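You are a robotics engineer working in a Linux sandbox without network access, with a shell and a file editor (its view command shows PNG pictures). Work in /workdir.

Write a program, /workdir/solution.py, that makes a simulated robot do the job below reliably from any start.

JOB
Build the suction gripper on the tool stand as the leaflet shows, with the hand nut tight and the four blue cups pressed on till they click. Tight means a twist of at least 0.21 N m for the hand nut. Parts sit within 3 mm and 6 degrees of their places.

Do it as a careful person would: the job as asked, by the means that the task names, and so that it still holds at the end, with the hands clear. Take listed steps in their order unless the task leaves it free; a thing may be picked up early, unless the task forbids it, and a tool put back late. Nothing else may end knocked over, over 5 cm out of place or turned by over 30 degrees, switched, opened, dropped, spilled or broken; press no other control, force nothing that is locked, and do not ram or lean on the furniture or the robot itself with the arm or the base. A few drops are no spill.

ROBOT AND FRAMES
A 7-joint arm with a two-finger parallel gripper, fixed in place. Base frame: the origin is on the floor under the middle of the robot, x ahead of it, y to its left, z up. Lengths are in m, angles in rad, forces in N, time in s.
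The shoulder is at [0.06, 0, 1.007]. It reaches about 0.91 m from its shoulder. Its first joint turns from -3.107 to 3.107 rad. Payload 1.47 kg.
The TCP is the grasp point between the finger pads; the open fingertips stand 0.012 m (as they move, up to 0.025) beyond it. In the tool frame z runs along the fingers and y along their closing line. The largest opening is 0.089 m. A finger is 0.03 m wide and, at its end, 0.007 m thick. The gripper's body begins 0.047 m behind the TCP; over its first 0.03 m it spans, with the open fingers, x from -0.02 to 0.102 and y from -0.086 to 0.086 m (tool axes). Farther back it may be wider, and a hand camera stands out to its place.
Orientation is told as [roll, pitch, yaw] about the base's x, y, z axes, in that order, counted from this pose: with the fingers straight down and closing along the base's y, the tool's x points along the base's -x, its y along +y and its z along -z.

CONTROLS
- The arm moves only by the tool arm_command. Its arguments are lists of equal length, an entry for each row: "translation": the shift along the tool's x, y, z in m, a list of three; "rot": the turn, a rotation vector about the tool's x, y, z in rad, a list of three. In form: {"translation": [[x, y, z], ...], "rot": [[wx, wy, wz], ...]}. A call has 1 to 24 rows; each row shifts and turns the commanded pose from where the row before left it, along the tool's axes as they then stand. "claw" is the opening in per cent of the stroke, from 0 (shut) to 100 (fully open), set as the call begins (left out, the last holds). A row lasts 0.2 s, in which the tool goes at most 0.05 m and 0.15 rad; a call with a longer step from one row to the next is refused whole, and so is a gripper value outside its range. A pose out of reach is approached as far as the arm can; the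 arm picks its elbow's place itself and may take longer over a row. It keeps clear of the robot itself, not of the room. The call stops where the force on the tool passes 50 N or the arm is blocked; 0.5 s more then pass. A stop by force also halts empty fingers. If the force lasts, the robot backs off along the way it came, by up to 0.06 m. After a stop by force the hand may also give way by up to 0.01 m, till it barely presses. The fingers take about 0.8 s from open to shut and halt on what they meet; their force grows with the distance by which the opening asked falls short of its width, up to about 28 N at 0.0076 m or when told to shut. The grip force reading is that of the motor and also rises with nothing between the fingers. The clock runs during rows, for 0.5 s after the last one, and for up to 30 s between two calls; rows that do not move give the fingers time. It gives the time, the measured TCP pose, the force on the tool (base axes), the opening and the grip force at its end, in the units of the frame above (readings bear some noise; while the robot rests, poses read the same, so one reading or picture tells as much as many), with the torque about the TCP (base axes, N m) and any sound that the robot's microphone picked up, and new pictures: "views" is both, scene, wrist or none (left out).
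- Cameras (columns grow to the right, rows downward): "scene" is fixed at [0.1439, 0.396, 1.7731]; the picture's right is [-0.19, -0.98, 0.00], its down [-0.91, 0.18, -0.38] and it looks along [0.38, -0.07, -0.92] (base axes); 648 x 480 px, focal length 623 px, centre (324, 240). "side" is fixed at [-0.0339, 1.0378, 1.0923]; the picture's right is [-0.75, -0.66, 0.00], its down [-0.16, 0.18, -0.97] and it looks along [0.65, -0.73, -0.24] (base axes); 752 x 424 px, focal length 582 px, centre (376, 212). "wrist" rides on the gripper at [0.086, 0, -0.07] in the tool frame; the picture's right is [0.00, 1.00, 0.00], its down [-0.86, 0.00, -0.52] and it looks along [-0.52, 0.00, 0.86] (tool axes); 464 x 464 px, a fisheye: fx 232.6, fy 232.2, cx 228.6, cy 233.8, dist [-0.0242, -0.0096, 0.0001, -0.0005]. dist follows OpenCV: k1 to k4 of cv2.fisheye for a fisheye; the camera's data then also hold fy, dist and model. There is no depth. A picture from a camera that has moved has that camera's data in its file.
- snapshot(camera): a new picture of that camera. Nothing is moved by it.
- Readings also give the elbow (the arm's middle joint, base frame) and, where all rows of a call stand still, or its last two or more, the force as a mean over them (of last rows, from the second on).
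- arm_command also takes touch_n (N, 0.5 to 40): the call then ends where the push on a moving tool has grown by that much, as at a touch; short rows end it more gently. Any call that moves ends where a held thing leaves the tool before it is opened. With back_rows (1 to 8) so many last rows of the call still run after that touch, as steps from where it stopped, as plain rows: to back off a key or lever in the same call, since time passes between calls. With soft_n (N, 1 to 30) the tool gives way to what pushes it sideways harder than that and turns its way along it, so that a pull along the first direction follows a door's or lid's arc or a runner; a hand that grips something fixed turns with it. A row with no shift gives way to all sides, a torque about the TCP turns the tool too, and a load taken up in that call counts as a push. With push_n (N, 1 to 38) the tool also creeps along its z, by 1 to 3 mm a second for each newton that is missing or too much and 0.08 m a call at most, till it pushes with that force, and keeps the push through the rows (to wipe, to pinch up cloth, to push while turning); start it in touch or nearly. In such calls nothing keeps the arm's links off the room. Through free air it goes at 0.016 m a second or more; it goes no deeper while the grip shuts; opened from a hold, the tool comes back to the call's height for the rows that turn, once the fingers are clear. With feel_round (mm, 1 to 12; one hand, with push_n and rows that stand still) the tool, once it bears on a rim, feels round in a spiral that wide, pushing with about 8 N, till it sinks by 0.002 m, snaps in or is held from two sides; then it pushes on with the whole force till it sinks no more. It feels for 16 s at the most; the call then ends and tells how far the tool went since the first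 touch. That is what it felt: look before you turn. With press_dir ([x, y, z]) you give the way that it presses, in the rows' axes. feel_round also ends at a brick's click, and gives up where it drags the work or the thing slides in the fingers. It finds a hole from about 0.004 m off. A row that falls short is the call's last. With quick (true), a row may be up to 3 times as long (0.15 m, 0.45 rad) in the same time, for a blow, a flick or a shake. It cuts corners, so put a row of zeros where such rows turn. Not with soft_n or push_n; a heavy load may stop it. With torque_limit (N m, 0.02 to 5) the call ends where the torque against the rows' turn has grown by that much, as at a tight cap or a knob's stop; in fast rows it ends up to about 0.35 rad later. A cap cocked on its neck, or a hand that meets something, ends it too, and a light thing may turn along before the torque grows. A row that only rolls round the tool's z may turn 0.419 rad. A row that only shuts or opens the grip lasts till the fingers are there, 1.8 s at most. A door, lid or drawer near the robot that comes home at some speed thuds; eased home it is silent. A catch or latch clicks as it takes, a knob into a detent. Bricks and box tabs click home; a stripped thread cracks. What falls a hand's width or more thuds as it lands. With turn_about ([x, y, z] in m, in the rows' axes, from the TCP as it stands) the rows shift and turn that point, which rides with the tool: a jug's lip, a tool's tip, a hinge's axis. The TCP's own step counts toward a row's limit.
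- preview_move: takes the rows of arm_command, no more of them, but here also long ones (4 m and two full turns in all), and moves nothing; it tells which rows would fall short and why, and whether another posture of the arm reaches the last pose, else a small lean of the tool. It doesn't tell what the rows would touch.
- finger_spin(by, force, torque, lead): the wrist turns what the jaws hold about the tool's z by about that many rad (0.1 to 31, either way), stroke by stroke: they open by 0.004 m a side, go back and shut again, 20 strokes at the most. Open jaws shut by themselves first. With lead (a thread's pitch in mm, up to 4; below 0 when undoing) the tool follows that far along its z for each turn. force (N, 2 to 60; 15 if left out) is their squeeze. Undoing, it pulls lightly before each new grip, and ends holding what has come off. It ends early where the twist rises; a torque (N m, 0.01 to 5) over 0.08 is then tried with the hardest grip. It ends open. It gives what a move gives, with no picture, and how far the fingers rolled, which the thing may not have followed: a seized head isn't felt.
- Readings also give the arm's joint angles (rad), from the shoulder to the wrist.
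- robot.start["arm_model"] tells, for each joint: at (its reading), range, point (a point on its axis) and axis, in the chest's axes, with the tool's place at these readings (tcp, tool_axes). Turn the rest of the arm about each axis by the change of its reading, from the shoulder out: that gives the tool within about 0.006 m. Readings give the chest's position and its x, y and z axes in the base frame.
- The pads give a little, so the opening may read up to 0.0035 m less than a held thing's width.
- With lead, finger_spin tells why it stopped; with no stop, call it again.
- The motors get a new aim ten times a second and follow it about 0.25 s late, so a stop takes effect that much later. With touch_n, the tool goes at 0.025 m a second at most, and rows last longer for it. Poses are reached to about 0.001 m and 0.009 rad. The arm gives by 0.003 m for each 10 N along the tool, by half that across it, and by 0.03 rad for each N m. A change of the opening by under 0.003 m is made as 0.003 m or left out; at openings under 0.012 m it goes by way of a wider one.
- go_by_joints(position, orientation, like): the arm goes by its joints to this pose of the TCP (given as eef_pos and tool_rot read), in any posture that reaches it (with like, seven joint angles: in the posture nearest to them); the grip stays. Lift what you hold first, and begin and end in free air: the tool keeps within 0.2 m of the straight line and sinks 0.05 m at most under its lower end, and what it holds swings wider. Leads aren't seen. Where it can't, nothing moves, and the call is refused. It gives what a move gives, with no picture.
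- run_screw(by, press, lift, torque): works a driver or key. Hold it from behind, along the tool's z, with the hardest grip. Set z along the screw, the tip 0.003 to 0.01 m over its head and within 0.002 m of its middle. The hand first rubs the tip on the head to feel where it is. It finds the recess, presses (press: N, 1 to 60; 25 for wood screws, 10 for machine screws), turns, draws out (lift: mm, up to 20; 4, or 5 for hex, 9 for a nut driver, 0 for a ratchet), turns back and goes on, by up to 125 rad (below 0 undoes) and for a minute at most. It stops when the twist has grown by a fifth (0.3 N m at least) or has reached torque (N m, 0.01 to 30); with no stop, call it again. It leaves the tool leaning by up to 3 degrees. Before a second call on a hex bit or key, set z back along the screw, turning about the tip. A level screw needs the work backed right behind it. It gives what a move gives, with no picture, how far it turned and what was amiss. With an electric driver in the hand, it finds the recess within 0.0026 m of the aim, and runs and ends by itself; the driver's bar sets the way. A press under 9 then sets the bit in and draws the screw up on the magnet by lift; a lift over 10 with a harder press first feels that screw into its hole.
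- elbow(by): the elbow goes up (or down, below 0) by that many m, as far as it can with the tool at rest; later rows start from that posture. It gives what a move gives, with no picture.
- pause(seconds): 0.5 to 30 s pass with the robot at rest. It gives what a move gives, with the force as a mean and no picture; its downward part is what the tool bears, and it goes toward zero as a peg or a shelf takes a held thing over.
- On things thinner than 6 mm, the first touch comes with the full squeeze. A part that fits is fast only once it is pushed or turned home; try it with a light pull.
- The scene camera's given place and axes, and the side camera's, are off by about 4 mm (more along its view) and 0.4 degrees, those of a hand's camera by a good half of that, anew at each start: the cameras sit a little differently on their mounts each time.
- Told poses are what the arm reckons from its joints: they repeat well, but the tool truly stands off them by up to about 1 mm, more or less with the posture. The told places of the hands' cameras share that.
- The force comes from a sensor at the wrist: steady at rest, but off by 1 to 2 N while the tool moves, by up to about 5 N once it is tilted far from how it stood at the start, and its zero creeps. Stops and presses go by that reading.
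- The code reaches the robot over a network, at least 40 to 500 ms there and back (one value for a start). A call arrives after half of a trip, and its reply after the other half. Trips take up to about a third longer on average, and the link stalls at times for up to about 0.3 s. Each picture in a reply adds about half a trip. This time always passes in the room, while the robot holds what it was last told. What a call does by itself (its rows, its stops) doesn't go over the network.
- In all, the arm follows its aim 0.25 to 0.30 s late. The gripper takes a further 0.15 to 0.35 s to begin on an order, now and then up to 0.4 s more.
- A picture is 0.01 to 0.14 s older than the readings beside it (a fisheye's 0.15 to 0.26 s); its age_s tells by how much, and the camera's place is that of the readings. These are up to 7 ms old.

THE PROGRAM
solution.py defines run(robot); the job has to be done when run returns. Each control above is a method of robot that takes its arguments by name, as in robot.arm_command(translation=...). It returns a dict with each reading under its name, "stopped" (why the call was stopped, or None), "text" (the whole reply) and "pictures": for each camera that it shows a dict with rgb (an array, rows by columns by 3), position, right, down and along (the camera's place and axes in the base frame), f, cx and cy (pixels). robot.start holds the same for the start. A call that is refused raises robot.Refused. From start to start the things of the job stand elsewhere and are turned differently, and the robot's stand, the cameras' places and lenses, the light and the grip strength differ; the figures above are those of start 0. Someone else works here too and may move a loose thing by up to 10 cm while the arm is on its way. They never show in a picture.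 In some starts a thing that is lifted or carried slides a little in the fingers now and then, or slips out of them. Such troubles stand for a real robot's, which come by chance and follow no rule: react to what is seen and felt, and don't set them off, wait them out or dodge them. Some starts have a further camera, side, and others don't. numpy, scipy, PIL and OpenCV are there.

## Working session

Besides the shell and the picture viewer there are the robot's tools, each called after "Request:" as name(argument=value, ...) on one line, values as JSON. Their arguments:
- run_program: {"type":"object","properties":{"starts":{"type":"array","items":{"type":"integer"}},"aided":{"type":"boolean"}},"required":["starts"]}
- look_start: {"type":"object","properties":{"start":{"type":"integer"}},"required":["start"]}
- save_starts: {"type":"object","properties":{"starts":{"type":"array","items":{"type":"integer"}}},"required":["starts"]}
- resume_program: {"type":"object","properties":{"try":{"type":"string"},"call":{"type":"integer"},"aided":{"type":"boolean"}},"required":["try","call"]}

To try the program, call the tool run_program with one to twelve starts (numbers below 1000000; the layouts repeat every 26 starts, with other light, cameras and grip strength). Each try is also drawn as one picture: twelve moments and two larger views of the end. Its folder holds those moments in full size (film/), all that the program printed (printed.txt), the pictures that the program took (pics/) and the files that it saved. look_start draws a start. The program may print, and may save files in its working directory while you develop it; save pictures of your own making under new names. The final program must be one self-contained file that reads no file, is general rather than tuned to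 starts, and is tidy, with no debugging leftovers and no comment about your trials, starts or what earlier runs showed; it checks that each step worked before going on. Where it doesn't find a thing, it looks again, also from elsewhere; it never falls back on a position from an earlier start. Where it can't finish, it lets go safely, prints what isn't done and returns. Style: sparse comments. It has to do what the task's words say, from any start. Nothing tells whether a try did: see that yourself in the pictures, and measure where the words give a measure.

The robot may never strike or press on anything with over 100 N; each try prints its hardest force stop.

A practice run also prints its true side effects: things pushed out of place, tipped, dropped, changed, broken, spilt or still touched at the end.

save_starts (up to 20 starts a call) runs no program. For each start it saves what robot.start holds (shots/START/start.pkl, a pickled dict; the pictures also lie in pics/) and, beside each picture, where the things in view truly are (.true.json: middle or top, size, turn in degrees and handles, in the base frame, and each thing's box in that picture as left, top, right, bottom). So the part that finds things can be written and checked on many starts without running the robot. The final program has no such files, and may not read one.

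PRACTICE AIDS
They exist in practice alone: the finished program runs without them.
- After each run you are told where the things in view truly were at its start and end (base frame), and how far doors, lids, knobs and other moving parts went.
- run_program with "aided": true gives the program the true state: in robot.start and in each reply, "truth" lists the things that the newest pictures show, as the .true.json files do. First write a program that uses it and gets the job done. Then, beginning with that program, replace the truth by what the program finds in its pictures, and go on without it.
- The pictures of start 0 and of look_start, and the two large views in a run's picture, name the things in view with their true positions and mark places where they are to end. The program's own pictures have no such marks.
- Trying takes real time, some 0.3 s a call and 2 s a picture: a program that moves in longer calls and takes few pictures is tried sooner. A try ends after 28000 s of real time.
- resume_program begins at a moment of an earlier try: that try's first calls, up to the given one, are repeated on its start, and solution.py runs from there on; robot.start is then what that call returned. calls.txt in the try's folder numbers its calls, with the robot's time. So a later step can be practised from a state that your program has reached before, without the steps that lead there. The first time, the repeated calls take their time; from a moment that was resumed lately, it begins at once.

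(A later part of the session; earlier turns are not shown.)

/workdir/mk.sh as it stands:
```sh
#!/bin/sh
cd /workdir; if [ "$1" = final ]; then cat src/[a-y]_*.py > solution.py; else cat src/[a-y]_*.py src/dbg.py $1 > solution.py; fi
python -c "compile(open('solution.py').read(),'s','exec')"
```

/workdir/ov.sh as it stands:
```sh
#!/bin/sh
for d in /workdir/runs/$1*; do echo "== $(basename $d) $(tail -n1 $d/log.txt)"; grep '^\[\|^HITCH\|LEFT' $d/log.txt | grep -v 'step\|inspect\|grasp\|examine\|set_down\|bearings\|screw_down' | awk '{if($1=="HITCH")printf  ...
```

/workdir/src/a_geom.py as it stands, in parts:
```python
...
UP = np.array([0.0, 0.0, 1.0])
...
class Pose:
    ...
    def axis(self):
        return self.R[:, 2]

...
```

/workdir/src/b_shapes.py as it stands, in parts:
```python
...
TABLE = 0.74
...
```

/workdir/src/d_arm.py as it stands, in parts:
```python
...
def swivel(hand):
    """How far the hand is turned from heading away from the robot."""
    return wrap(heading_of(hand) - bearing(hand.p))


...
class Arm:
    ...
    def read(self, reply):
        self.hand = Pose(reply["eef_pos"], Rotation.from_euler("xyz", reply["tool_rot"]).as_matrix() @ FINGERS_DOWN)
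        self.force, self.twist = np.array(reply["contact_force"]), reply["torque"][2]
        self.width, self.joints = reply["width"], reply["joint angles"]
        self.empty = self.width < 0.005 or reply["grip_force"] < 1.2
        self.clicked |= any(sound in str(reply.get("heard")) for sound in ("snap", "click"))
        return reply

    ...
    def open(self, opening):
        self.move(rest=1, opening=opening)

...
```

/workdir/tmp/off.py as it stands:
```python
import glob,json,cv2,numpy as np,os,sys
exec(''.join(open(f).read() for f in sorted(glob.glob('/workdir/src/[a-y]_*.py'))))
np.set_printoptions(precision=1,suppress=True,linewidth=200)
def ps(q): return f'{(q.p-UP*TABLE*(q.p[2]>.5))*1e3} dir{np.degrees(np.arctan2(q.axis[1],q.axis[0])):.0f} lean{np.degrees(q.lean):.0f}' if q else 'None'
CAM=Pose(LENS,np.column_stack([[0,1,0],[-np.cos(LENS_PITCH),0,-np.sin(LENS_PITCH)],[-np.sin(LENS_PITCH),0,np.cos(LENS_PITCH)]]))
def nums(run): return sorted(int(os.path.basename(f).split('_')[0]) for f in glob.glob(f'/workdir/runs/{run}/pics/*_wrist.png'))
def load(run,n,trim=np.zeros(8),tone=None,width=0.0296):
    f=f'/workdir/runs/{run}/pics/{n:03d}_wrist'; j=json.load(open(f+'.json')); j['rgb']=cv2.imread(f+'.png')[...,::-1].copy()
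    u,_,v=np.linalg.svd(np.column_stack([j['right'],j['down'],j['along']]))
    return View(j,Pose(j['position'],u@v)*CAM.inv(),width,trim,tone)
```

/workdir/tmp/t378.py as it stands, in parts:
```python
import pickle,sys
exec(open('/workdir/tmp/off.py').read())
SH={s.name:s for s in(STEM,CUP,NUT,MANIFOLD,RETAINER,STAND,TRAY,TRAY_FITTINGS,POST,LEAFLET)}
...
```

View /workdir/runs/043_start380/film.png

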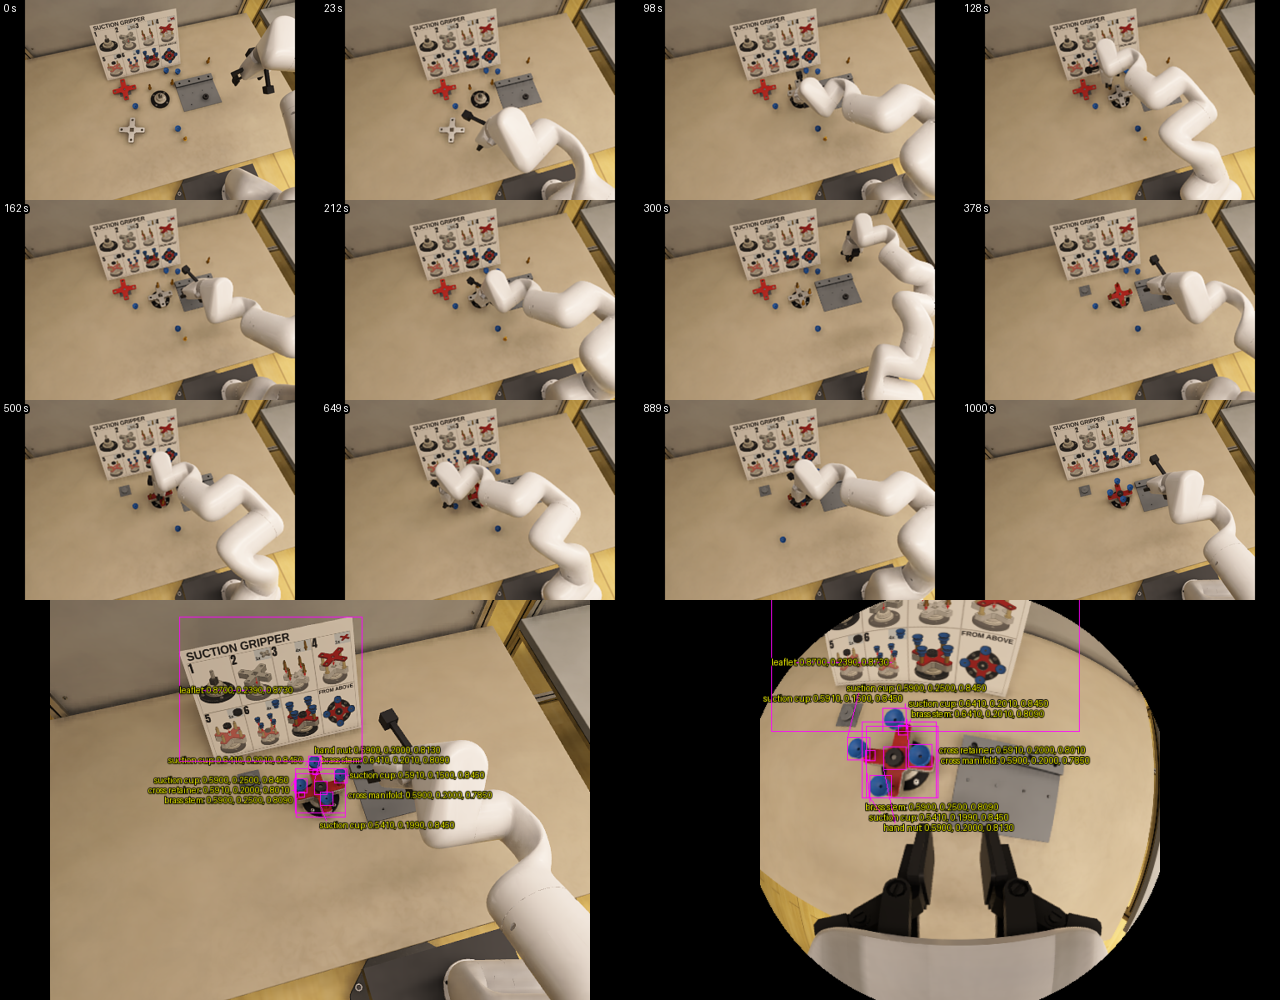

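```bash
cd /workdir; cat runs/043_start380/printed.txt; ls runs/043_start380 runs/043_start380/film; tail -150 runs/043_start380/calls.txt | awk '{printf "%s:%s:%s ", $1,$2,substr($4,1,3)}'; echo; sed -n 60,156p src/d_arm.py
```

```text
The nut is tightened to 0.36 N m.
Hitch: the part left the fingers
Hitch: there is no free way
The gripper is built.
runs/043_start380:
calls.txt
film
film.png
pics
printed.txt
solution.py

runs/043_start380/film:
00_0s.png
01_23s.png
02_98s.png
03_128s.png
04_162s.png
05_212s.png
06_300s.png
07_378s.png
08_500s.png
09_649s.png
10_889s.png
11_1000s.png
367:756.3:arm 368:757.3:arm 369:757.4:sna 370:758.9:arm 371:760.3:arm 372:761.3:arm 373:764.3:arm 374:770.1:arm 375:775.5:arm 376:775.5:sna 377:778.1:arm 378:779.1:arm 379:781.3:arm 380:784.1:arm 381:785.3:arm 382:786.5:arm 383:789.9:arm 384:794.3:go_ 385:796.1:arm 386:796.3:sna 387:798.6:arm 388:798.6:sna 389:802.3:arm 390:802.4:sna 391:804.6:arm 392:804.7:sna 393:808.2:arm 394:811.0:arm 395:811.9:go_ 396:814.7:arm 397:814.8:sna 398:815.9:arm 399:816.9:arm 400:820.2:arm 401:821.2:arm 402:821.2:sna 403:822.8:arm 404:822.8:sna 405:824.6:arm 406:825.6:arm 407:831.0:arm 408:832.4:arm 409:832.5:sna 410:834.5:arm 411:837.3:arm 412:838.7:arm 413:839.9:arm 414:844.3:arm 415:847.8:go_ 416:850.0:arm 417:850.0:sna 418:852.3:arm 419:852.4:sna 420:855.0:arm 421:855.0:sna 422:856.1:arm 423:857.1:arm 424:858.1:arm 425:859.1:arm 426:862.3:arm 427:863.3:arm 428:864.3:arm 429:864.4:sna 430:865.9:arm 431:865.9:sna 432:867.5:arm 433:868.5:arm 434:873.0:arm 435:874.0:arm 436:874.0:sna 437:875.5:arm 438:878.3:arm 439:879.4:pau 440:881.0:arm 441:885.0:arm 442:886.2:pau 443:887.8:arm 444:889.0:arm 445:890.2:arm 446:892.8:arm 447:892.9:sna 448:895.1:arm 449:895.2:sna 450:899.4:arm 451:899.6:sna 452:901.8:arm 453:901.9:sna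 454:905.5:arm 455:905.6:sna 456:906.7:arm 457:909.9:arm 458:910.9:arm 459:910.9:sna 460:912.5:arm 461:912.5:sna 462:914.1:arm 463:915.1:arm 464:920.6:arm 465:921.4:arm 466:922.4:arm 467:922.4:sna 468:923.9:arm 469:927.0:arm 470:928.1:pau 471:929.7:arm 472:931.3:arm 473:932.9:arm 474:934.5:arm 475:936.1:arm 476:937.7:arm 477:938.9:arm 478:940.1:arm 479:942.7:arm 480:942.8:sna 481:945.1:arm 482:945.1:sna 483:948.8:arm 484:949.6:go_ 485:951.8:arm 486:951.9:sna 487:954.1:arm 488:954.2:sna 489:956.7:arm 490:956.8:sna 491:960.0:arm 492:961.0:arm 493:961.1:sna 494:962.4:arm 495:962.5:sna 496:964.0:arm 497:965.1:arm 498:970.3:arm 499:971.3:arm 500:971.4:sna 501:973.1:arm 502:973.9:arm 503:976.7:arm 504:977.8:pau 505:979.4:arm 506:985.3:arm 507:986.4:pau 508:988.0:arm 509:989.2:arm 510:990.4:arm 511:992.4:arm 512:992.5:sna 513:994.8:arm 514:994.8:sna 515:997.9:arm 516:999.7:arm 
    def __init__(self, robot):
        self.robot = robot
        self.trim, self.tone = np.zeros(8), None
        self.gripping = self.clicked = False
        self.read(robot.start)

    def read(self, reply):
        self.hand = Pose(reply["eef_pos"], Rotation.from_euler("xyz", reply["tool_rot"]).as_matrix() @ FINGERS_DOWN)
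        self.force, self.twist = np.array(reply["contact_force"]), reply["torque"][2]
        self.width, self.joints = reply["width"], reply["joint angles"]
        self.empty = self.width < 0.005 or reply["grip_force"] < 1.2
        self.clicked |= any(sound in str(reply.get("heard")) for sound in ("snap", "click"))
        return reply

    def rows(self, goals, step, swing):
        shifts, turns, at = [], [], self.hand
        for goal in goals:
            spin = turn_vector(at.R.T @ goal.R)
            count = max(1, int(np.ceil(max(length(goal.p - at.p) / step, length(spin) / swing))))
            for i in range(count):
                shifts.append(((goal.p - at.p) / count @ at.R @ turn(spin * i / count)).tolist())
                turns.append((spin / count).tolist())
            at = goal
        return shifts, turns

    def move(self, *goals, step=0.035, swing=0.13, rest=0, opening=None, **options):
        """Goes through the poses. Returns False if the robot ended the move early."""
        shifts, turns = self.rows(goals, step, swing)
        shifts, turns = shifts + [[0, 0, 0]] * rest, turns + [[0, 0, 0]] * rest
        if opening is not None:
            options["claw"] = float(np.clip(100 * opening / STROKE, 0, 100))
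            self.gripping = False
        for i in range(0, len(shifts), 24):
            stopped = self.read(self.robot.arm_command(translation=shifts[i:i + 24], rot=turns[i:i + 24],
                                                       **options))["stopped"]
            if self.gripping and (stopped or self.empty):
                self.read(self.robot.pause(seconds=0.6))
            if self.gripping and (self.empty or "left the tool" in str(stopped)):
                self.gripping = False
                raise Hitch("the part left the fingers")
            if stopped:
                return False
        return True

    def go(self, *goals, **options):
        if not self.move(*goals, **options):
            raise Hitch("the arm was stopped on its way")

    def shift(self, by, **options):
        self.go(self.hand.shifted(by), **options)

    def settle(self, goal, point=np.zeros(3)):
        """Takes out what is left of the way to the goal, best at that point of the tool. The arm goes in whole mm."""
        free = self.force
        for _ in range(4):
            spin = turn_vector(goal.R @ self.hand.R.T)
            spin *= np.abs(spin).max() > 0.007
            turned = Pose(self.hand.p, turn(spin) @ self.hand.R)
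            miss = goal(point) - turned(point)
            if np.abs(miss).max() < 0.6 * MM and not spin.any():
                return
            self.go(turned.shifted(np.round(miss, 3)), step=0.01, swing=0.05, rest=1)
            if length(self.force) > length(free) + 6:
                raise Hitch("something is in the way")
        if length(goal(point) - self.hand(point)) > 0.003:
            raise Hitch("the arm doesn't get there")

    def lower(self, depth, step, touch):
        """Goes straight down till it has gone that far or meets that force. Returns whether it met anything."""
        free, bottom = self.force[2], self.hand.p[2] - depth
        for _ in range(int(np.ceil(depth / (22 * step)))):
            down = self.hand.shifted(-UP * min(22 * step, self.hand.p[2] - bottom))
            if not self.move(down, step=step, touch_n=touch) or self.force[2] - free > touch:
                return True
        return False

    def open(self, opening):
        self.move(rest=1, opening=opening)

    def press(self, force, **options):
        self.move(rest=5, push_n=force, press_dir=(-UP @ self.hand.R).tolist(), **options)

    def grip(self, opening=0.0):
        self.move(rest=1, opening=opening)
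        self.gripping = not self.empty

    def by_joints(self, goal):
        angles = Rotation.from_matrix(goal.R @ FINGERS_DOWN).as_euler("xyz")
        like = [float(bearing(goal.p)), 0.2, 0.0, 1.8, 0.0, 0.8, 0.0]
        self.read(self.robot.go_by_joints(position=goal.p.tolist(), orientation=angles.tolist(), like=like))

    def look(self):
        view = View(self.robot.snapshot(camera="wrist")["pictures"]["wrist"], self.hand, self.width, self.trim,
                    self.tone)
        self.tone = view.tone if self.tone is None else self.tone
        return view
```

```bash
cd /workdir && ./mk.sh && tail -3 solution.py | cut -c1-80
```

```text
            r=g['last']; self.overviews.append(View(g['pic'],Pose(r['eef_pos'],R
    Job.__init__=f
```

Request:
run_program(starts=[380,391,392,393,394,395,396,397,398,399,400,401], aided=true)

```text
start 380: the program ran to its end; ended at 899 s after 476 calls; force stops 0; side effects: none; picture: runs/044_start380/film.png
truly, at the start (base frame, m): cross manifold middle [0.463, 0.379, 0.75], turned -16.0 degrees; cross retainer middle [0.69, 0.37, 0.758], turned -90.0 degrees; brass stem middle [0.739, -0.119, 0.769], turned 5.0 degrees; brass stem middle [0.662, 0.238, 0.769], turned -18.0 degrees; brass stem middle [0.66, 0.115, 0.769], turned 145.0 degrees; brass stem middle [0.351, 0.141, 0.769], turned 40.0 degrees; suction cup middle [0.579, 0.334, 0.754], turned -34.0 degrees; suction cup middle [0.72, 0.065, 0.754], turned -23.0 degrees; suction cup middle [0.408, 0.16, 0.754], turned 61.0 degrees; suction cup middle [0.742, 0.125, 0.754], turned -177.0 degrees; hand nut middle [0.537, -0.033, 0.754], turned 177.0 degrees
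truly, at the end (base frame, m): cross manifold middle [0.591, 0.2, 0.785], turned -89.0 degrees; cross retainer middle [0.591, 0.2, 0.801], turned -89.0 degrees; brass stem middle [0.592, 0.151, 0.809], turned 31.0 degrees; brass stem middle [0.641, 0.201, 0.809], turned -68.0 degrees; brass stem middle [0.541, 0.2, 0.809], turned -78.0 degrees; brass stem middle [0.591, 0.25, 0.809], turned 40.0 degrees; suction cup middle [0.641, 0.201, 0.845], turned -60.0 degrees; suction cup middle [0.592, 0.151, 0.845], turned -59.0 degrees; suction cup middle [0.591, 0.25, 0.845], turned 61.0 degrees; suction cup middle [0.541, 0.2, 0.845], turned 172.0 degrees; hand nut middle [0.59, 0.2, 0.813], turned 179.0 degrees
Hitch: the part left the fingers
The nut is tightened to 0.38 N m.
The gripper is built.

start 391: the program ran to its end; ended at 1026 s after 474 calls; force stops 0; side effects: none; picture: runs/044_start391/film.png
truly, at the start (base frame, m): cross manifold middle [0.538, 0.344, 0.75], turned -91.0 degrees; cross retainer middle [0.69, 0.27, 0.758], turned -90.0 degrees; brass stem middle [0.732, -0.212, 0.769], turned 147.0 degrees; brass stem middle [0.591, 0.232, 0.769], turned -30.0 degrees; brass stem middle [0.699, 0.172, 0.769], turned -31.0 degrees; brass stem middle [0.451, -0.167, 0.769], turned -89.0 degrees; suction cup middle [0.657, 0.04, 0.754], turned 122.0 degrees; suction cup middle [0.406, 0.127, 0.754], turned 108.0 degrees; suction cup middle [0.537, 0.067, 0.754], turned -144.0 degrees; suction cup middle [0.71, 0.109, 0.754], turned -25.0 degrees; hand nut middle [0.723, -0.145, 0.749], turned 9.0 degrees
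truly, at the end (base frame, m): cross manifold middle [0.59, 0.1, 0.785], turned -91.0 degrees; cross retainer middle [0.591, 0.1, 0.801], turned -91.0 degrees; brass stem middle [0.591, 0.15, 0.809], turned 123.0 degrees; brass stem middle [0.591, 0.05, 0.809], turned -49.0 degrees; brass stem middle [0.641, 0.099, 0.809], turned -37.0 degrees; brass stem middle [0.541, 0.101, 0.809], turned -56.0 degrees; suction cup middle [0.641, 0.099, 0.845], turned 176.0 degrees; suction cup middle [0.541, 0.101, 0.845], turned 99.0 degrees; suction cup middle [0.591, 0.15, 0.845], turned -159.0 degrees; suction cup middle [0.591, 0.05, 0.845], turned -133.0 degrees; hand nut middle [0.59, 0.1, 0.813], turned 18.0 degrees; leaflet middle [0.868, 0.113, 0.873], turned -91.0 degrees
The nut is tightened to 0.39 N m.
The gripper is built.

start 392: the program ran to its end; ended at 1001 s after 474 calls; force stops 0; side effects: none; picture: runs/044_start392/film.png
truly, at the start (base frame, m): cross manifold middle [0.41, 0.414, 0.75], turned 21.0 degrees; cross retainer middle [0.74, 0.47, 0.758], turned -90.0 degrees; brass stem middle [0.475, 0.265, 0.769], turned 57.0 degrees; brass stem middle [0.59, 0.244, 0.769], turned -46.0 degrees; brass stem middle [0.615, 0.178, 0.774], turned 92.0 degrees; brass stem middle [0.683, 0.211, 0.769], turned 65.0 degrees; suction cup middle [0.626, 0.405, 0.754], turned 85.0 degrees; suction cup middle [0.503, 0.114, 0.754], turned 25.0 degrees; suction cup middle [0.693, -0.06, 0.754], turned -133.0 degrees; suction cup middle [0.777, 0.191, 0.754], turned 78.0 degrees; hand nut middle [0.716, 0.369, 0.749], turned 92.0 degrees
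truly, at the end (base frame, m): cross manifold middle [0.64, 0.299, 0.785], turned 0.0 degrees; cross retainer middle [0.641, 0.299, 0.801], turned -90.0 degrees; brass stem middle [0.691, 0.3, 0.809], turned 15.0 degrees; brass stem middle [0.641, 0.249, 0.809], turned -37.0 degrees; brass stem middle [0.641, 0.35, 0.809], turned 105.0 degrees; brass stem middle [0.591, 0.299, 0.809], turned 178.0 degrees; suction cup middle [0.641, 0.249, 0.845], turned 14.0 degrees; suction cup middle [0.641, 0.35, 0.845], turned 42.0 degrees; suction cup middle [0.691, 0.3, 0.845], turned -102.0 degrees; suction cup middle [0.591, 0.299, 0.845], turned 92.0 degrees; hand nut middle [0.64, 0.3, 0.813], turned 60.0 degrees
Hitch: a part has been moved
The nut is tightened to 0.39 N m.
The gripper is built.

start 393: the program ran to its end; ended at 993 s after 442 calls; force stops 0; side effects: none; picture: runs/044_start393/film.png
truly, at the start (base frame, m): cross manifold middle [0.403, 0.051, 0.75], turned -87.0 degrees; cross retainer middle [0.69, 0.27, 0.758], turned -90.0 degrees; brass stem middle [0.674, 0.048, 0.769], turned 122.0 degrees; brass stem middle [0.555, 0.039, 0.769], turned -114.0 degrees; brass stem middle [0.734, 0.061, 0.769], turned 14.0 degrees; brass stem middle [0.439, -0.079, 0.769], turned 113.0 degrees; suction cup middle [0.518, 0.241, 0.754], turned 168.0 degrees; suction cup middle [0.743, -0.22, 0.754], turned 95.0 degrees; suction cup middle [0.55, -0.296, 0.754], turned -58.0 degrees; suction cup middle [0.596, -0.123, 0.759], turned 79.0 degrees; hand nut middle [0.718, -0.106, 0.749], turned 80.0 degrees
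truly, at the end (base frame, m): cross manifold middle [0.591, 0.1, 0.785], turned -90.0 degrees; cross retainer middle [0.591, 0.1, 0.801], turned -90.0 degrees; brass stem middle [0.591, 0.151, 0.809], turned 134.0 degrees; brass stem middle [0.541, 0.101, 0.809], turned -72.0 degrees; brass stem middle [0.591, 0.051, 0.809], turned -32.0 degrees; brass stem middle [0.641, 0.1, 0.809], turned 135.0 degrees; suction cup middle [0.541, 0.101, 0.845], turned 152.0 degrees; suction cup middle [0.591, 0.051, 0.845], turned 119.0 degrees; suction cup middle [0.641, 0.1, 0.845], turned -18.0 degrees; suction cup middle [0.591, 0.151, 0.845], turned 85.0 degrees; hand nut middle [0.59, 0.1, 0.813], turned 61.0 degrees
Hitch: a part has been moved
The nut is tightened to 0.46 N m.
The gripper is built.

start 394: the program ran to its end; ended at 1037 s after 492 calls; force stops 0; side effects: none; picture: runs/044_start394/film.png
truly, at the start (base frame, m): cross manifold middle [0.472, 0.499, 0.75], turned -173.0 degrees; cross retainer middle [0.69, 0.47, 0.758], turned -90.0 degrees; brass stem middle [0.75, 0.026, 0.769], turned 0.0 degrees; brass stem middle [0.424, 0.333, 0.769], turned 111.0 degrees; brass stem middle [0.651, 0.323, 0.769], turned -97.0 degrees; brass stem middle [0.738, 0.139, 0.769], turned -39.0 degrees; suction cup middle [0.458, 0.128, 0.754], turned -2.0 degrees; suction cup middle [0.707, 0.236, 0.754], turned -9.0 degrees; suction cup middle [0.508, 0.268, 0.754], turned -178.0 degrees; suction cup middle [0.626, -0.1, 0.754], turned 148.0 degrees; hand nut middle [0.482, -0.046, 0.749], turned 131.0 degrees
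truly, at the end (base frame, m): cross manifold middle [0.591, 0.3, 0.785], turned 180.0 degrees; cross retainer middle [0.59, 0.3, 0.801], turned -90.0 degrees; brass stem middle [0.591, 0.35, 0.809], turned 30.0 degrees; brass stem middle [0.641, 0.3, 0.809], turned 96.0 degrees; brass stem middle [0.591, 0.25, 0.809], turned -101.0 degrees; brass stem middle [0.541, 0.3, 0.809], turned -18.0 degrees; suction cup middle [0.541, 0.3, 0.845], turned 21.0 degrees; suction cup middle [0.591, 0.25, 0.845], turned 31.0 degrees; suction cup middle [0.641, 0.3, 0.845], turned 167.0 degrees; suction cup middle [0.591, 0.35, 0.845], turned 22.0 degrees; hand nut middle [0.59, 0.3, 0.813], turned 93.0 degrees
The nut is tightened to 0.45 N m.
The gripper is built.

start 395: the program ran to its end; ended at 1158 s after 539 calls; force stops 0; side effects: none; picture: runs/044_start395/film.png
truly, at the start (base frame, m): cross manifold middle [0.404, 0.593, 0.75], turned 125.0 degrees; cross retainer middle [0.69, 0.52, 0.758], turned -90.0 degrees; brass stem middle [0.387, 0.371, 0.769], turned 150.0 degrees; brass stem middle [0.608, 0.143, 0.774], turned 94.0 degrees; brass stem middle [0.57, 0.425, 0.769], turned 50.0 degrees; brass stem middle [0.719, 0.161, 0.769], turned -176.0 degrees; suction cup middle [0.689, 0.066, 0.754], turned -161.0 degrees; suction cup middle [0.692, 0.304, 0.754], turned -46.0 degrees; suction cup middle [0.568, 0.084, 0.759], turned -22.0 degrees; suction cup middle [0.776, 0.064, 0.754], turned 46.0 degrees; hand nut middle [0.5, 0.418, 0.749], turned 87.0 degrees
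truly, at the end (base frame, m): cross manifold middle [0.591, 0.35, 0.785], turned 89.0 degrees; cross retainer middle [0.591, 0.351, 0.801], turned -92.0 degrees; brass stem middle [0.641, 0.35, 0.809], turned 134.0 degrees; brass stem middle [0.589, 0.3, 0.809], turned 131.0 degrees; brass stem middle [0.541, 0.352, 0.809], turned 152.0 degrees; brass stem middle [0.592, 0.401, 0.809], turned -154.0 degrees; suction cup middle [0.592, 0.401, 0.845], turned -118.0 degrees; suction cup middle [0.541, 0.352, 0.845], turned -93.0 degrees; suction cup middle [0.589, 0.3, 0.845], turned -94.0 degrees; suction cup middle [0.641, 0.35, 0.845], turned 72.0 degrees; hand nut middle [0.59, 0.35, 0.813], turned 42.0 degrees
Hitch: a part has been moved
The nut is tightened to 0.39 N m.
The gripper is built.

start 396: the program ran to its end; ended at 1005 s after 535 calls; force stops 0; side effects: none; picture: runs/044_start396/film.png
truly, at the start (base frame, m): cross manifold middle [0.479, 0.45, 0.75], turned 171.0 degrees; cross retainer middle [0.69, 0.47, 0.758], turned -90.0 degrees; brass stem middle [0.705, 0.06, 0.769], turned -99.0 degrees; brass stem middle [0.7, -0.112, 0.769], turned 158.0 degrees; brass stem middle [0.518, 0.244, 0.769], turned -54.0 degrees; brass stem middle [0.412, 0.206, 0.769], turned -177.0 degrees; suction cup middle [0.721, 0.295, 0.754], turned -25.0 degrees; suction cup middle [0.427, 0.024, 0.754], turned -89.0 degrees; suction cup middle [0.512, 0.31, 0.754], turned 97.0 degrees; suction cup middle [0.451, 0.27, 0.754], turned -71.0 degrees; hand nut middle [0.661, 0.313, 0.749], turned 152.0 degrees
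truly, at the end (base frame, m): cross manifold middle [0.591, 0.3, 0.785], turned 90.0 degrees; cross retainer middle [0.591, 0.3, 0.801], turned -91.0 degrees; brass stem middle [0.59, 0.25, 0.809], turned -80.0 degrees; brass stem middle [0.541, 0.301, 0.809], turned -162.0 degrees; brass stem middle [0.592, 0.35, 0.809], turned -47.0 degrees; brass stem middle [0.641, 0.299, 0.809], turned 179.0 degrees; suction cup middle [0.592, 0.35, 0.845], turned 8.0 degrees; suction cup middle [0.59, 0.25, 0.845], turned -68.0 degrees; suction cup middle [0.541, 0.301, 0.845], turned 139.0 degrees; suction cup middle [0.641, 0.299, 0.845], turned -91.0 degrees; hand nut middle [0.59, 0.3, 0.813], turned 130.0 degrees
The nut is tightened to 0.42 N m.
The gripper is built.

start 397: the program ran to its end; ended at 1210 s after 528 calls; force stops 0; side effects: none; picture: runs/044_start397/film.png
truly, at the start (base frame, m): cross manifold middle [0.456, 0.602, 0.75], turned -67.0 degrees; cross retainer middle [0.69, 0.52, 0.758], turned -90.0 degrees; brass stem middle [0.633, 0.404, 0.769], turned -126.0 degrees; brass stem middle [0.53, 0.411, 0.769], turned -142.0 degrees; brass stem middle [0.462, 0.4, 0.769], turned -19.0 degrees; brass stem middle [0.725, 0.169, 0.748], turned -96.0 degrees; suction cup middle [0.759, 0.364, 0.754], turned 27.0 degrees; suction cup middle [0.65, -0.041, 0.754], turned 72.0 degrees; suction cup middle [0.495, 0.069, 0.759], turned -10.0 degrees; suction cup middle [0.317, 0.31, 0.754], turned 90.0 degrees; hand nut middle [0.647, 0.322, 0.751], turned -111.0 degrees
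truly, at the end (base frame, m): cross manifold middle [0.59, 0.35, 0.785], turned -90.0 degrees; cross retainer middle [0.591, 0.35, 0.801], turned -91.0 degrees; brass stem middle [0.54, 0.351, 0.809], turned -79.0 degrees; brass stem middle [0.591, 0.401, 0.809], turned -155.0 degrees; brass stem middle [0.64, 0.35, 0.809], turned -31.0 degrees; brass stem middle [0.59, 0.301, 0.809], turned 165.0 degrees; suction cup middle [0.54, 0.351, 0.845], turned 36.0 degrees; suction cup middle [0.59, 0.301, 0.845], turned 106.0 degrees; suction cup middle [0.64, 0.35, 0.845], turned 23.0 degrees; suction cup middle [0.591, 0.401, 0.845], turned 76.0 degrees; hand nut middle [0.59, 0.35, 0.813], turned 173.0 degrees
The nut is tightened to 0.39 N m.
The gripper is built.

start 398: the program ran to its end; ended at 986 s after 515 calls; force stops 0; side effects: none; picture: runs/044_start398/film.png
truly, at the start (base frame, m): cross manifold middle [0.398, 0.353, 0.75], turned -107.0 degrees; cross retainer middle [0.69, 0.37, 0.758], turned -90.0 degrees; brass stem middle [0.695, 0.236, 0.769], turned -78.0 degrees; brass stem middle [0.668, 0.142, 0.769], turned -33.0 degrees; brass stem middle [0.556, 0.054, 0.774], turned -149.0 degrees; brass stem middle [0.755, 0.156, 0.769], turned -87.0 degrees; suction cup middle [0.514, 0.231, 0.754], turned -162.0 degrees; suction cup middle [0.727, 0.037, 0.754], turned 98.0 degrees; suction cup middle [0.45, 0.14, 0.754], turned -126.0 degrees; suction cup middle [0.444, 0.015, 0.754], turned 51.0 degrees; hand nut middle [0.72, -0.049, 0.749], turned -97.0 degrees
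truly, at the end (base frame, m): cross manifold middle [0.591, 0.2, 0.785], turned 180.0 degrees; cross retainer middle [0.59, 0.2, 0.801], turned -90.0 degrees; brass stem middle [0.591, 0.15, 0.809], turned -90.0 degrees; brass stem middle [0.641, 0.2, 0.809], turned -22.0 degrees; brass stem middle [0.591, 0.25, 0.809], turned -132.0 degrees; brass stem middle [0.541, 0.2, 0.809], turned -89.0 degrees; suction cup middle [0.541, 0.2, 0.845], turned -130.0 degrees; suction cup middle [0.591, 0.15, 0.845], turned 146.0 degrees; suction cup middle [0.641, 0.2, 0.845], turned -116.0 degrees; suction cup middle [0.591, 0.25, 0.845], turned 74.0 degrees; hand nut middle [0.59, 0.2, 0.813], turned -109.0 degrees
The nut is tightened to 0.39 N m.
The gripper is built.

start 399: the program ran to its end; ended at 891 s after 409 calls; force stops 0; side effects: none; picture: runs/044_start399/film.png
truly, at the start (base frame, m): cross manifold middle [0.486, 0.549, 0.75], turned 68.0 degrees; cross retainer middle [0.69, 0.52, 0.758], turned -90.0 degrees; brass stem middle [0.732, 0.285, 0.769], turned 31.0 degrees; brass stem middle [0.694, 0.405, 0.769], turned -156.0 degrees; brass stem middle [0.487, 0.35, 0.769], turned 176.0 degrees; brass stem middle [0.747, 0.196, 0.769], turned -78.0 degrees; suction cup middle [0.512, 0.425, 0.754], turned -104.0 degrees; suction cup middle [0.685, -0.08, 0.754], turned 43.0 degrees; suction cup middle [0.594, 0.167, 0.759], turned -46.0 degrees; suction cup middle [0.685, 0.277, 0.754], turned -15.0 degrees; hand nut middle [0.71, 0.107, 0.749], turned -58.0 degrees
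truly, at the end (base frame, m): cross manifold middle [0.591, 0.35, 0.785], turned 0.0 degrees; cross retainer middle [0.591, 0.349, 0.801], turned -90.0 degrees; brass stem middle [0.59, 0.3, 0.809], turned 57.0 degrees; brass stem middle [0.541, 0.35, 0.809], turned -161.0 degrees; brass stem middle [0.591, 0.399, 0.809], turned 168.0 degrees; brass stem middle [0.641, 0.35, 0.809], turned -99.0 degrees; suction cup middle [0.591, 0.399, 0.845], turned -178.0 degrees; suction cup middle [0.641, 0.35, 0.845], turned 82.0 degrees; suction cup middle [0.59, 0.3, 0.845], turned -10.0 degrees; suction cup middle [0.541, 0.35, 0.845], turned -48.0 degrees; hand nut middle [0.59, 0.35, 0.813], turned -71.0 degrees
The nut is tightened to 0.42 N m.
The gripper is built.

start 400: the program ran to its end; ended at 955 s after 468 calls; force stops 0; side effects: none; picture: runs/044_start400/film.png
truly, at the start (base frame, m): cross manifold middle [0.478, 0.322, 0.75], turned 32.0 degrees; cross retainer middle [0.69, 0.47, 0.758], turned -90.0 degrees; brass stem middle [0.767, 0.163, 0.769], turned 38.0 degrees; brass stem middle [0.511, 0.16, 0.774], turned -75.0 degrees; brass stem middle [0.682, 0.107, 0.769], turned -51.0 degrees; brass stem middle [0.539, -0.116, 0.769], turned -107.0 degrees; suction cup middle [0.343, 0.22, 0.754], turned -46.0 degrees; suction cup middle [0.69, 0.306, 0.754], turned 150.0 degrees; suction cup middle [0.617, 0.193, 0.759], turned 43.0 degrees; suction cup middle [0.738, -0.01, 0.754], turned 32.0 degrees; hand nut middle [0.762, 0.102, 0.749], turned 43.0 degrees
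truly, at the end (base frame, m): cross manifold middle [0.59, 0.3, 0.785], turned 0.0 degrees; cross retainer middle [0.59, 0.3, 0.801], turned -89.0 degrees; brass stem middle [0.591, 0.25, 0.809], turned 55.0 degrees; brass stem middle [0.641, 0.3, 0.809], turned -67.0 degrees; brass stem middle [0.541, 0.299, 0.809], turned -29.0 degrees; brass stem middle [0.59, 0.35, 0.809], turned -61.0 degrees; suction cup middle [0.541, 0.299, 0.845], turned -52.0 degrees; suction cup middle [0.641, 0.3, 0.845], turned 163.0 degrees; suction cup middle [0.591, 0.25, 0.845], turned 95.0 degrees; suction cup middle [0.59, 0.35, 0.845], turned 67.0 degrees; hand nut middle [0.59, 0.3, 0.813], turned 110.0 degrees
The nut is tightened to 0.40 N m.
The gripper is built.

start 401: the program ran to its end; ended at 941 s after 409 calls; force stops 0; side effects: none; picture: runs/044_start401/film.png
truly, at the start (base frame, m): cross manifold middle [0.379, 0.307, 0.75], turned 90.0 degrees; cross retainer middle [0.69, 0.47, 0.758], turned -90.0 degrees; brass stem middle [0.54, 0.119, 0.774], turned -138.0 degrees; brass stem middle [0.615, 0.036, 0.774], turned 168.0 degrees; brass stem middle [0.743, 0.049, 0.769], turned 109.0 degrees; brass stem middle [0.688, 0.352, 0.769], turned -25.0 degrees; suction cup middle [0.759, 0.234, 0.754], turned -71.0 degrees; suction cup middle [0.549, 0.048, 0.759], turned 32.0 degrees; suction cup middle [0.38, 0.177, 0.754], turned 47.0 degrees; suction cup middle [0.478, 0.225, 0.754], turned -150.0 degrees; hand nut middle [0.347, 0.103, 0.749], turned -150.0 degrees
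truly, at the end (base frame, m): cross manifold middle [0.59, 0.3, 0.785], turned 91.0 degrees; cross retainer middle [0.591, 0.3, 0.801], turned -90.0 degrees; brass stem middle [0.59, 0.351, 0.809], turned -119.0 degrees; brass stem middle [0.591, 0.25, 0.809], turned -157.0 degrees; brass stem middle [0.64, 0.301, 0.809], turned 132.0 degrees; brass stem middle [0.54, 0.3, 0.809], turned -9.0 degrees; suction cup middle [0.59, 0.351, 0.845], turned -68.0 degrees; suction cup middle [0.64, 0.301, 0.845], turned 32.0 degrees; suction cup middle [0.591, 0.25, 0.845], turned 42.0 degrees; suction cup middle [0.54, 0.3, 0.845], turned 145.0 degrees; hand nut middle [0.59, 0.3, 0.813], turned -177.0 degrees
The nut is tightened to 0.40 N m.
The gripper is built.
```

```bash
cd /workdir && ./ov.sh 044 | grep -v "^==" | sed -E 's/\[[0-9]+\]m //g' | cut -c1-220; sed -n '300,372p' runs/043_start380/calls.txt | awk '{printf "%s:%s:%s ", $1,$2,substr($4,1,3)}'; echo; cat > tmp/p380.py <<'EOF'
exec(open('/workdir/tmp/off.py').read())
run='043_start380'
snaps=[int(l.split()[0]) for l in open(f'/workdir/runs/{run}/calls.txt') if 'snapshot' in l]
N=nums(run); print(len(snaps),len(N),N[:3])
ims=[]
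for c,n in zip(snaps,N[-len(snaps):]):
    if 318<=c<=410:
        v=load(run,n); print(c,n,(v.hand.p-UP*TABLE)*1e3,round(np.arccos(-v.hand.axis[2]),2),round(swivel(v.hand),2))
        im=cv2.resize(cv2.imread(f'/workdir/runs/{run}/pics/{n:03d}_wrist.png'),(260,260)); cv2.putText(im,str(c),(4,18),0,.6,(0,255,255),2); ims.append(im)
while len(ims)%6: ims.append(ims[0]*0)
cv2.imwrite('/workdir/tmp/m380.png',np.vstack([np.hstack(ims[i:i+6]) for i in range(0,len(ims),6)]))
EOF
python3 tmp/p380.py
```

```text
[1]overview !the part left the fingers | [38]recover [318]tighten 
[1]overview [25]move_aside:cup [316]tighten 
[1]overview [25]move_aside:nut LEFT nut !a part has been moved | [253]recover [312]tighten 
[1]overview LEFT nut !a part has been moved | [219]recover [281]tighten 
[1]overview [25]move_aside:stem [277]tighten [399]move_aside:cup [421]move_aside:cup 
[1]overview LEFT nut !a part has been moved | [311]recover [375]tighten 
[1]overview [25]move_aside:nut [50]move_aside:cup [368]tighten 
[1]overview [25]move_aside:nut [197]move_aside:stem [225]move_aside:stem [359]tighten 
[1]overview [25]move_aside:cup [343]tighten 
[1]overview [259]tighten 
[1]overview [25]move_aside:cup [310]tighten 
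[1]overview [265]tighten 
300:649.7:arm 301:652.9:arm 302:653.9:arm 303:653.9:sna 304:655.5:arm 305:655.5:sna 306:657.1:arm 307:658.1:arm 308:663.1:arm 309:664.1:arm 310:665.1:arm 311:666.1:arm 312:666.2:sna 313:667.8:arm 314:668.8:arm 315:669.8:arm 316:670.6:arm 317:673.6:arm 318:674.7:pau 319:676.3:arm 320:677.9:arm 321:679.5:arm 322:681.1:arm 323:682.7:arm 324:684.3:arm 325:685.5:arm 326:686.7:arm 327:689.0:arm 328:689.0:sna 329:691.3:arm 330:691.4:sna 331:694.8:arm 332:696.0:go_ 333:698.5:arm 334:698.5:sna 335:702.0:arm 336:702.0:sna 337:704.9:arm 338:704.9:sna 339:706.0:arm 340:709.2:arm 341:710.2:arm 342:710.3:sna 343:711.6:arm 344:711.7:sna 345:713.2:arm 346:714.2:arm 347:716.0:arm 348:717.2:pau 349:718.4:arm 350:719.4:arm 351:722.3:arm 352:725.8:go_ 353:727.6:arm 354:727.6:sna 355:730.0:arm 356:730.0:sna 357:733.7:arm 358:734.6:go_ 359:737.1:arm 360:737.1:sna 361:740.6:arm 362:740.7:sna 363:750.8:arm 364:750.9:sna 365:752.0:arm 366:753.0:arm 367:756.3:arm 368:757.3:arm 369:757.4:sna 370:758.9:arm 371:760.3:arm 372:761.3:arm 
126 127 [0, 4, 6]
328 369 [531.5  86.5 176.1] 0.54 0.18
330 371 [472.2 245.9 175.3] 0.54 -0.18
334 375 [583.  181.2 145.2] 0.54 -0.15
336 377 [672.2  24.6 115.6] 0.54 0.14
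338 379 [739.4 122.4  99.3] 0.3 0.4
342 383 [738.  121.9  32.2] 0.3 0.4
344 385 [738.1 121.8  32.5] 0.3 0.4
354 396 [530.5  85.7 175. ] 0.54 0.18
356 398 [471.5 244.9 176.4] 0.55 -0.17
360 402 [515.5 220.1 135.1] 0.54 -0.16
362 404 [600.1  68.4 116.2] 0.54 0.16
364 406 [667.2 160.1  99.1] 0.75 1.82
369 412 [666.5 159.2  30.1] 0.75 1.83
376 419 [423.9 285.9  58.2] 0.87 -0.0
386 429 [471.6 245.1 175.5] 0.54 -0.17
388 432 [530.7  86.4 176.1] 0.54 0.17
390 434 [435.5 182.7 121.9] 0.39 0.21
392 436 [331.4 318.  121.9] 0.39 -0.2
397 441 [427.4 291.6  98. ] 0.9 -0.59
402 446 [426.2 291.   28.7] 0.9 -0.58
404 448 [426.1 291.   28.8] 0.9 -0.58
409 453 [411.3 347.2  56.5] 0.62 0.0
```

View /workdir/tmp/m380.png

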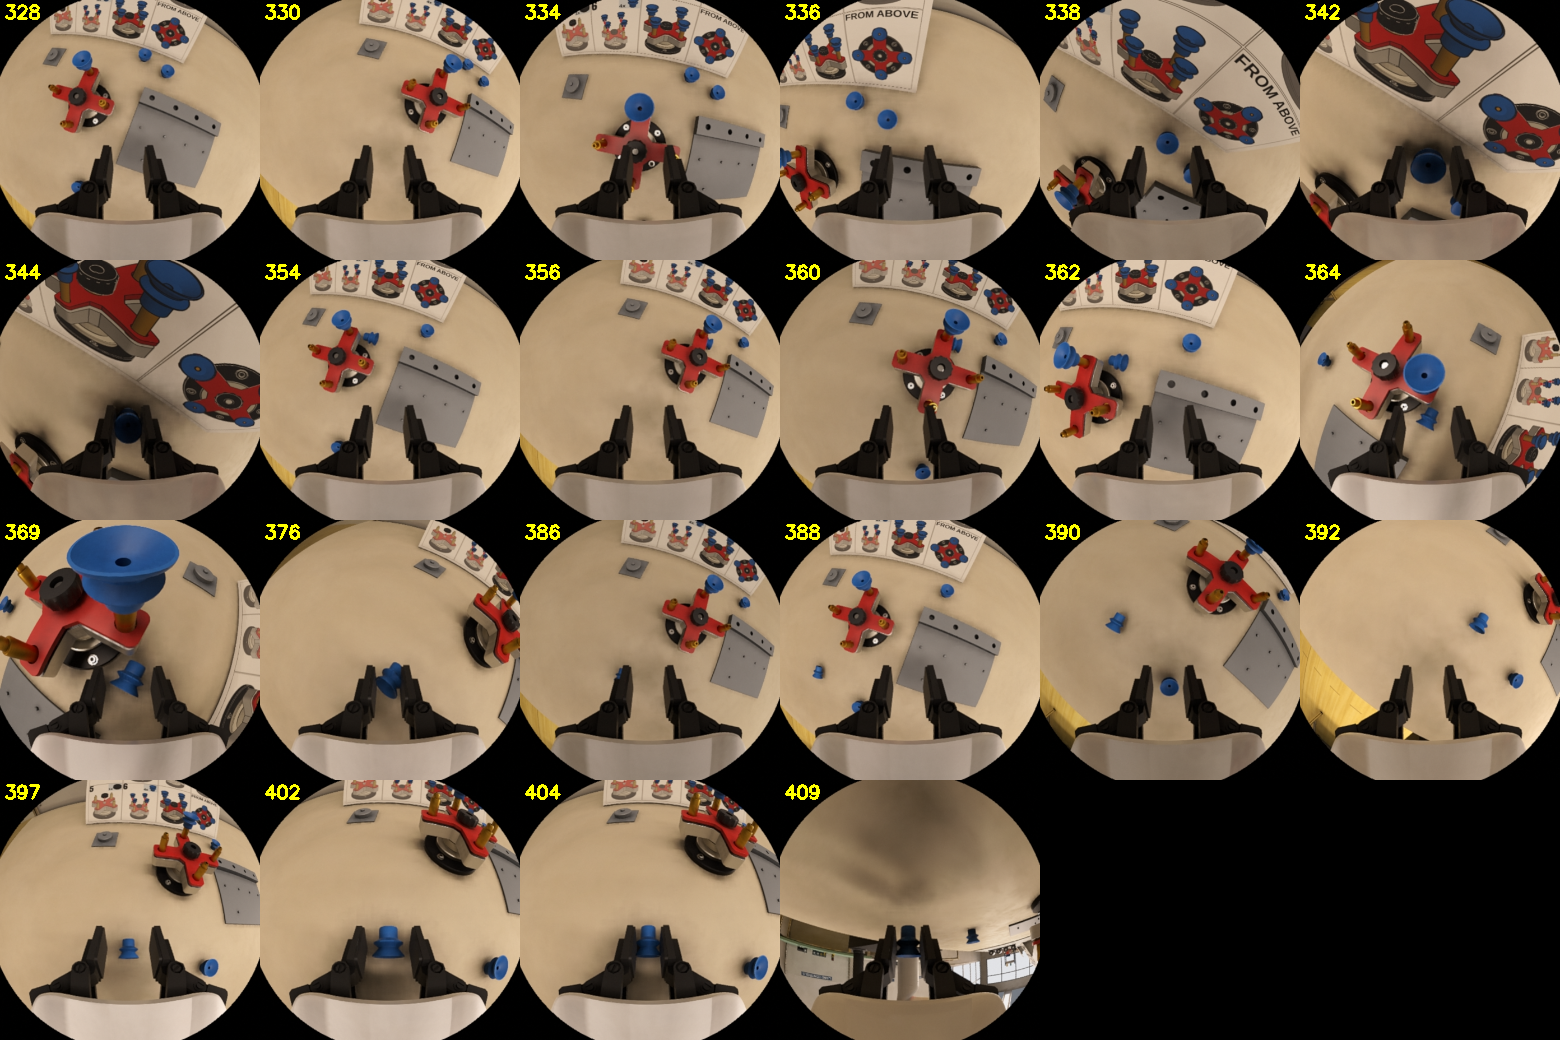

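```bash
cd /workdir && ./mk.sh final && cmp solution.py old/final_v2.py && echo same && grep -cE "pickle|truth|log\(" solution.py; grep -n "log(" solution.py
```

```text
same
1
351:        red, green, blue = np.moveaxis(np.log(cv2.GaussianBlur(self.rgb, (0, 0), 0.6) + 6), -1, 0)
```

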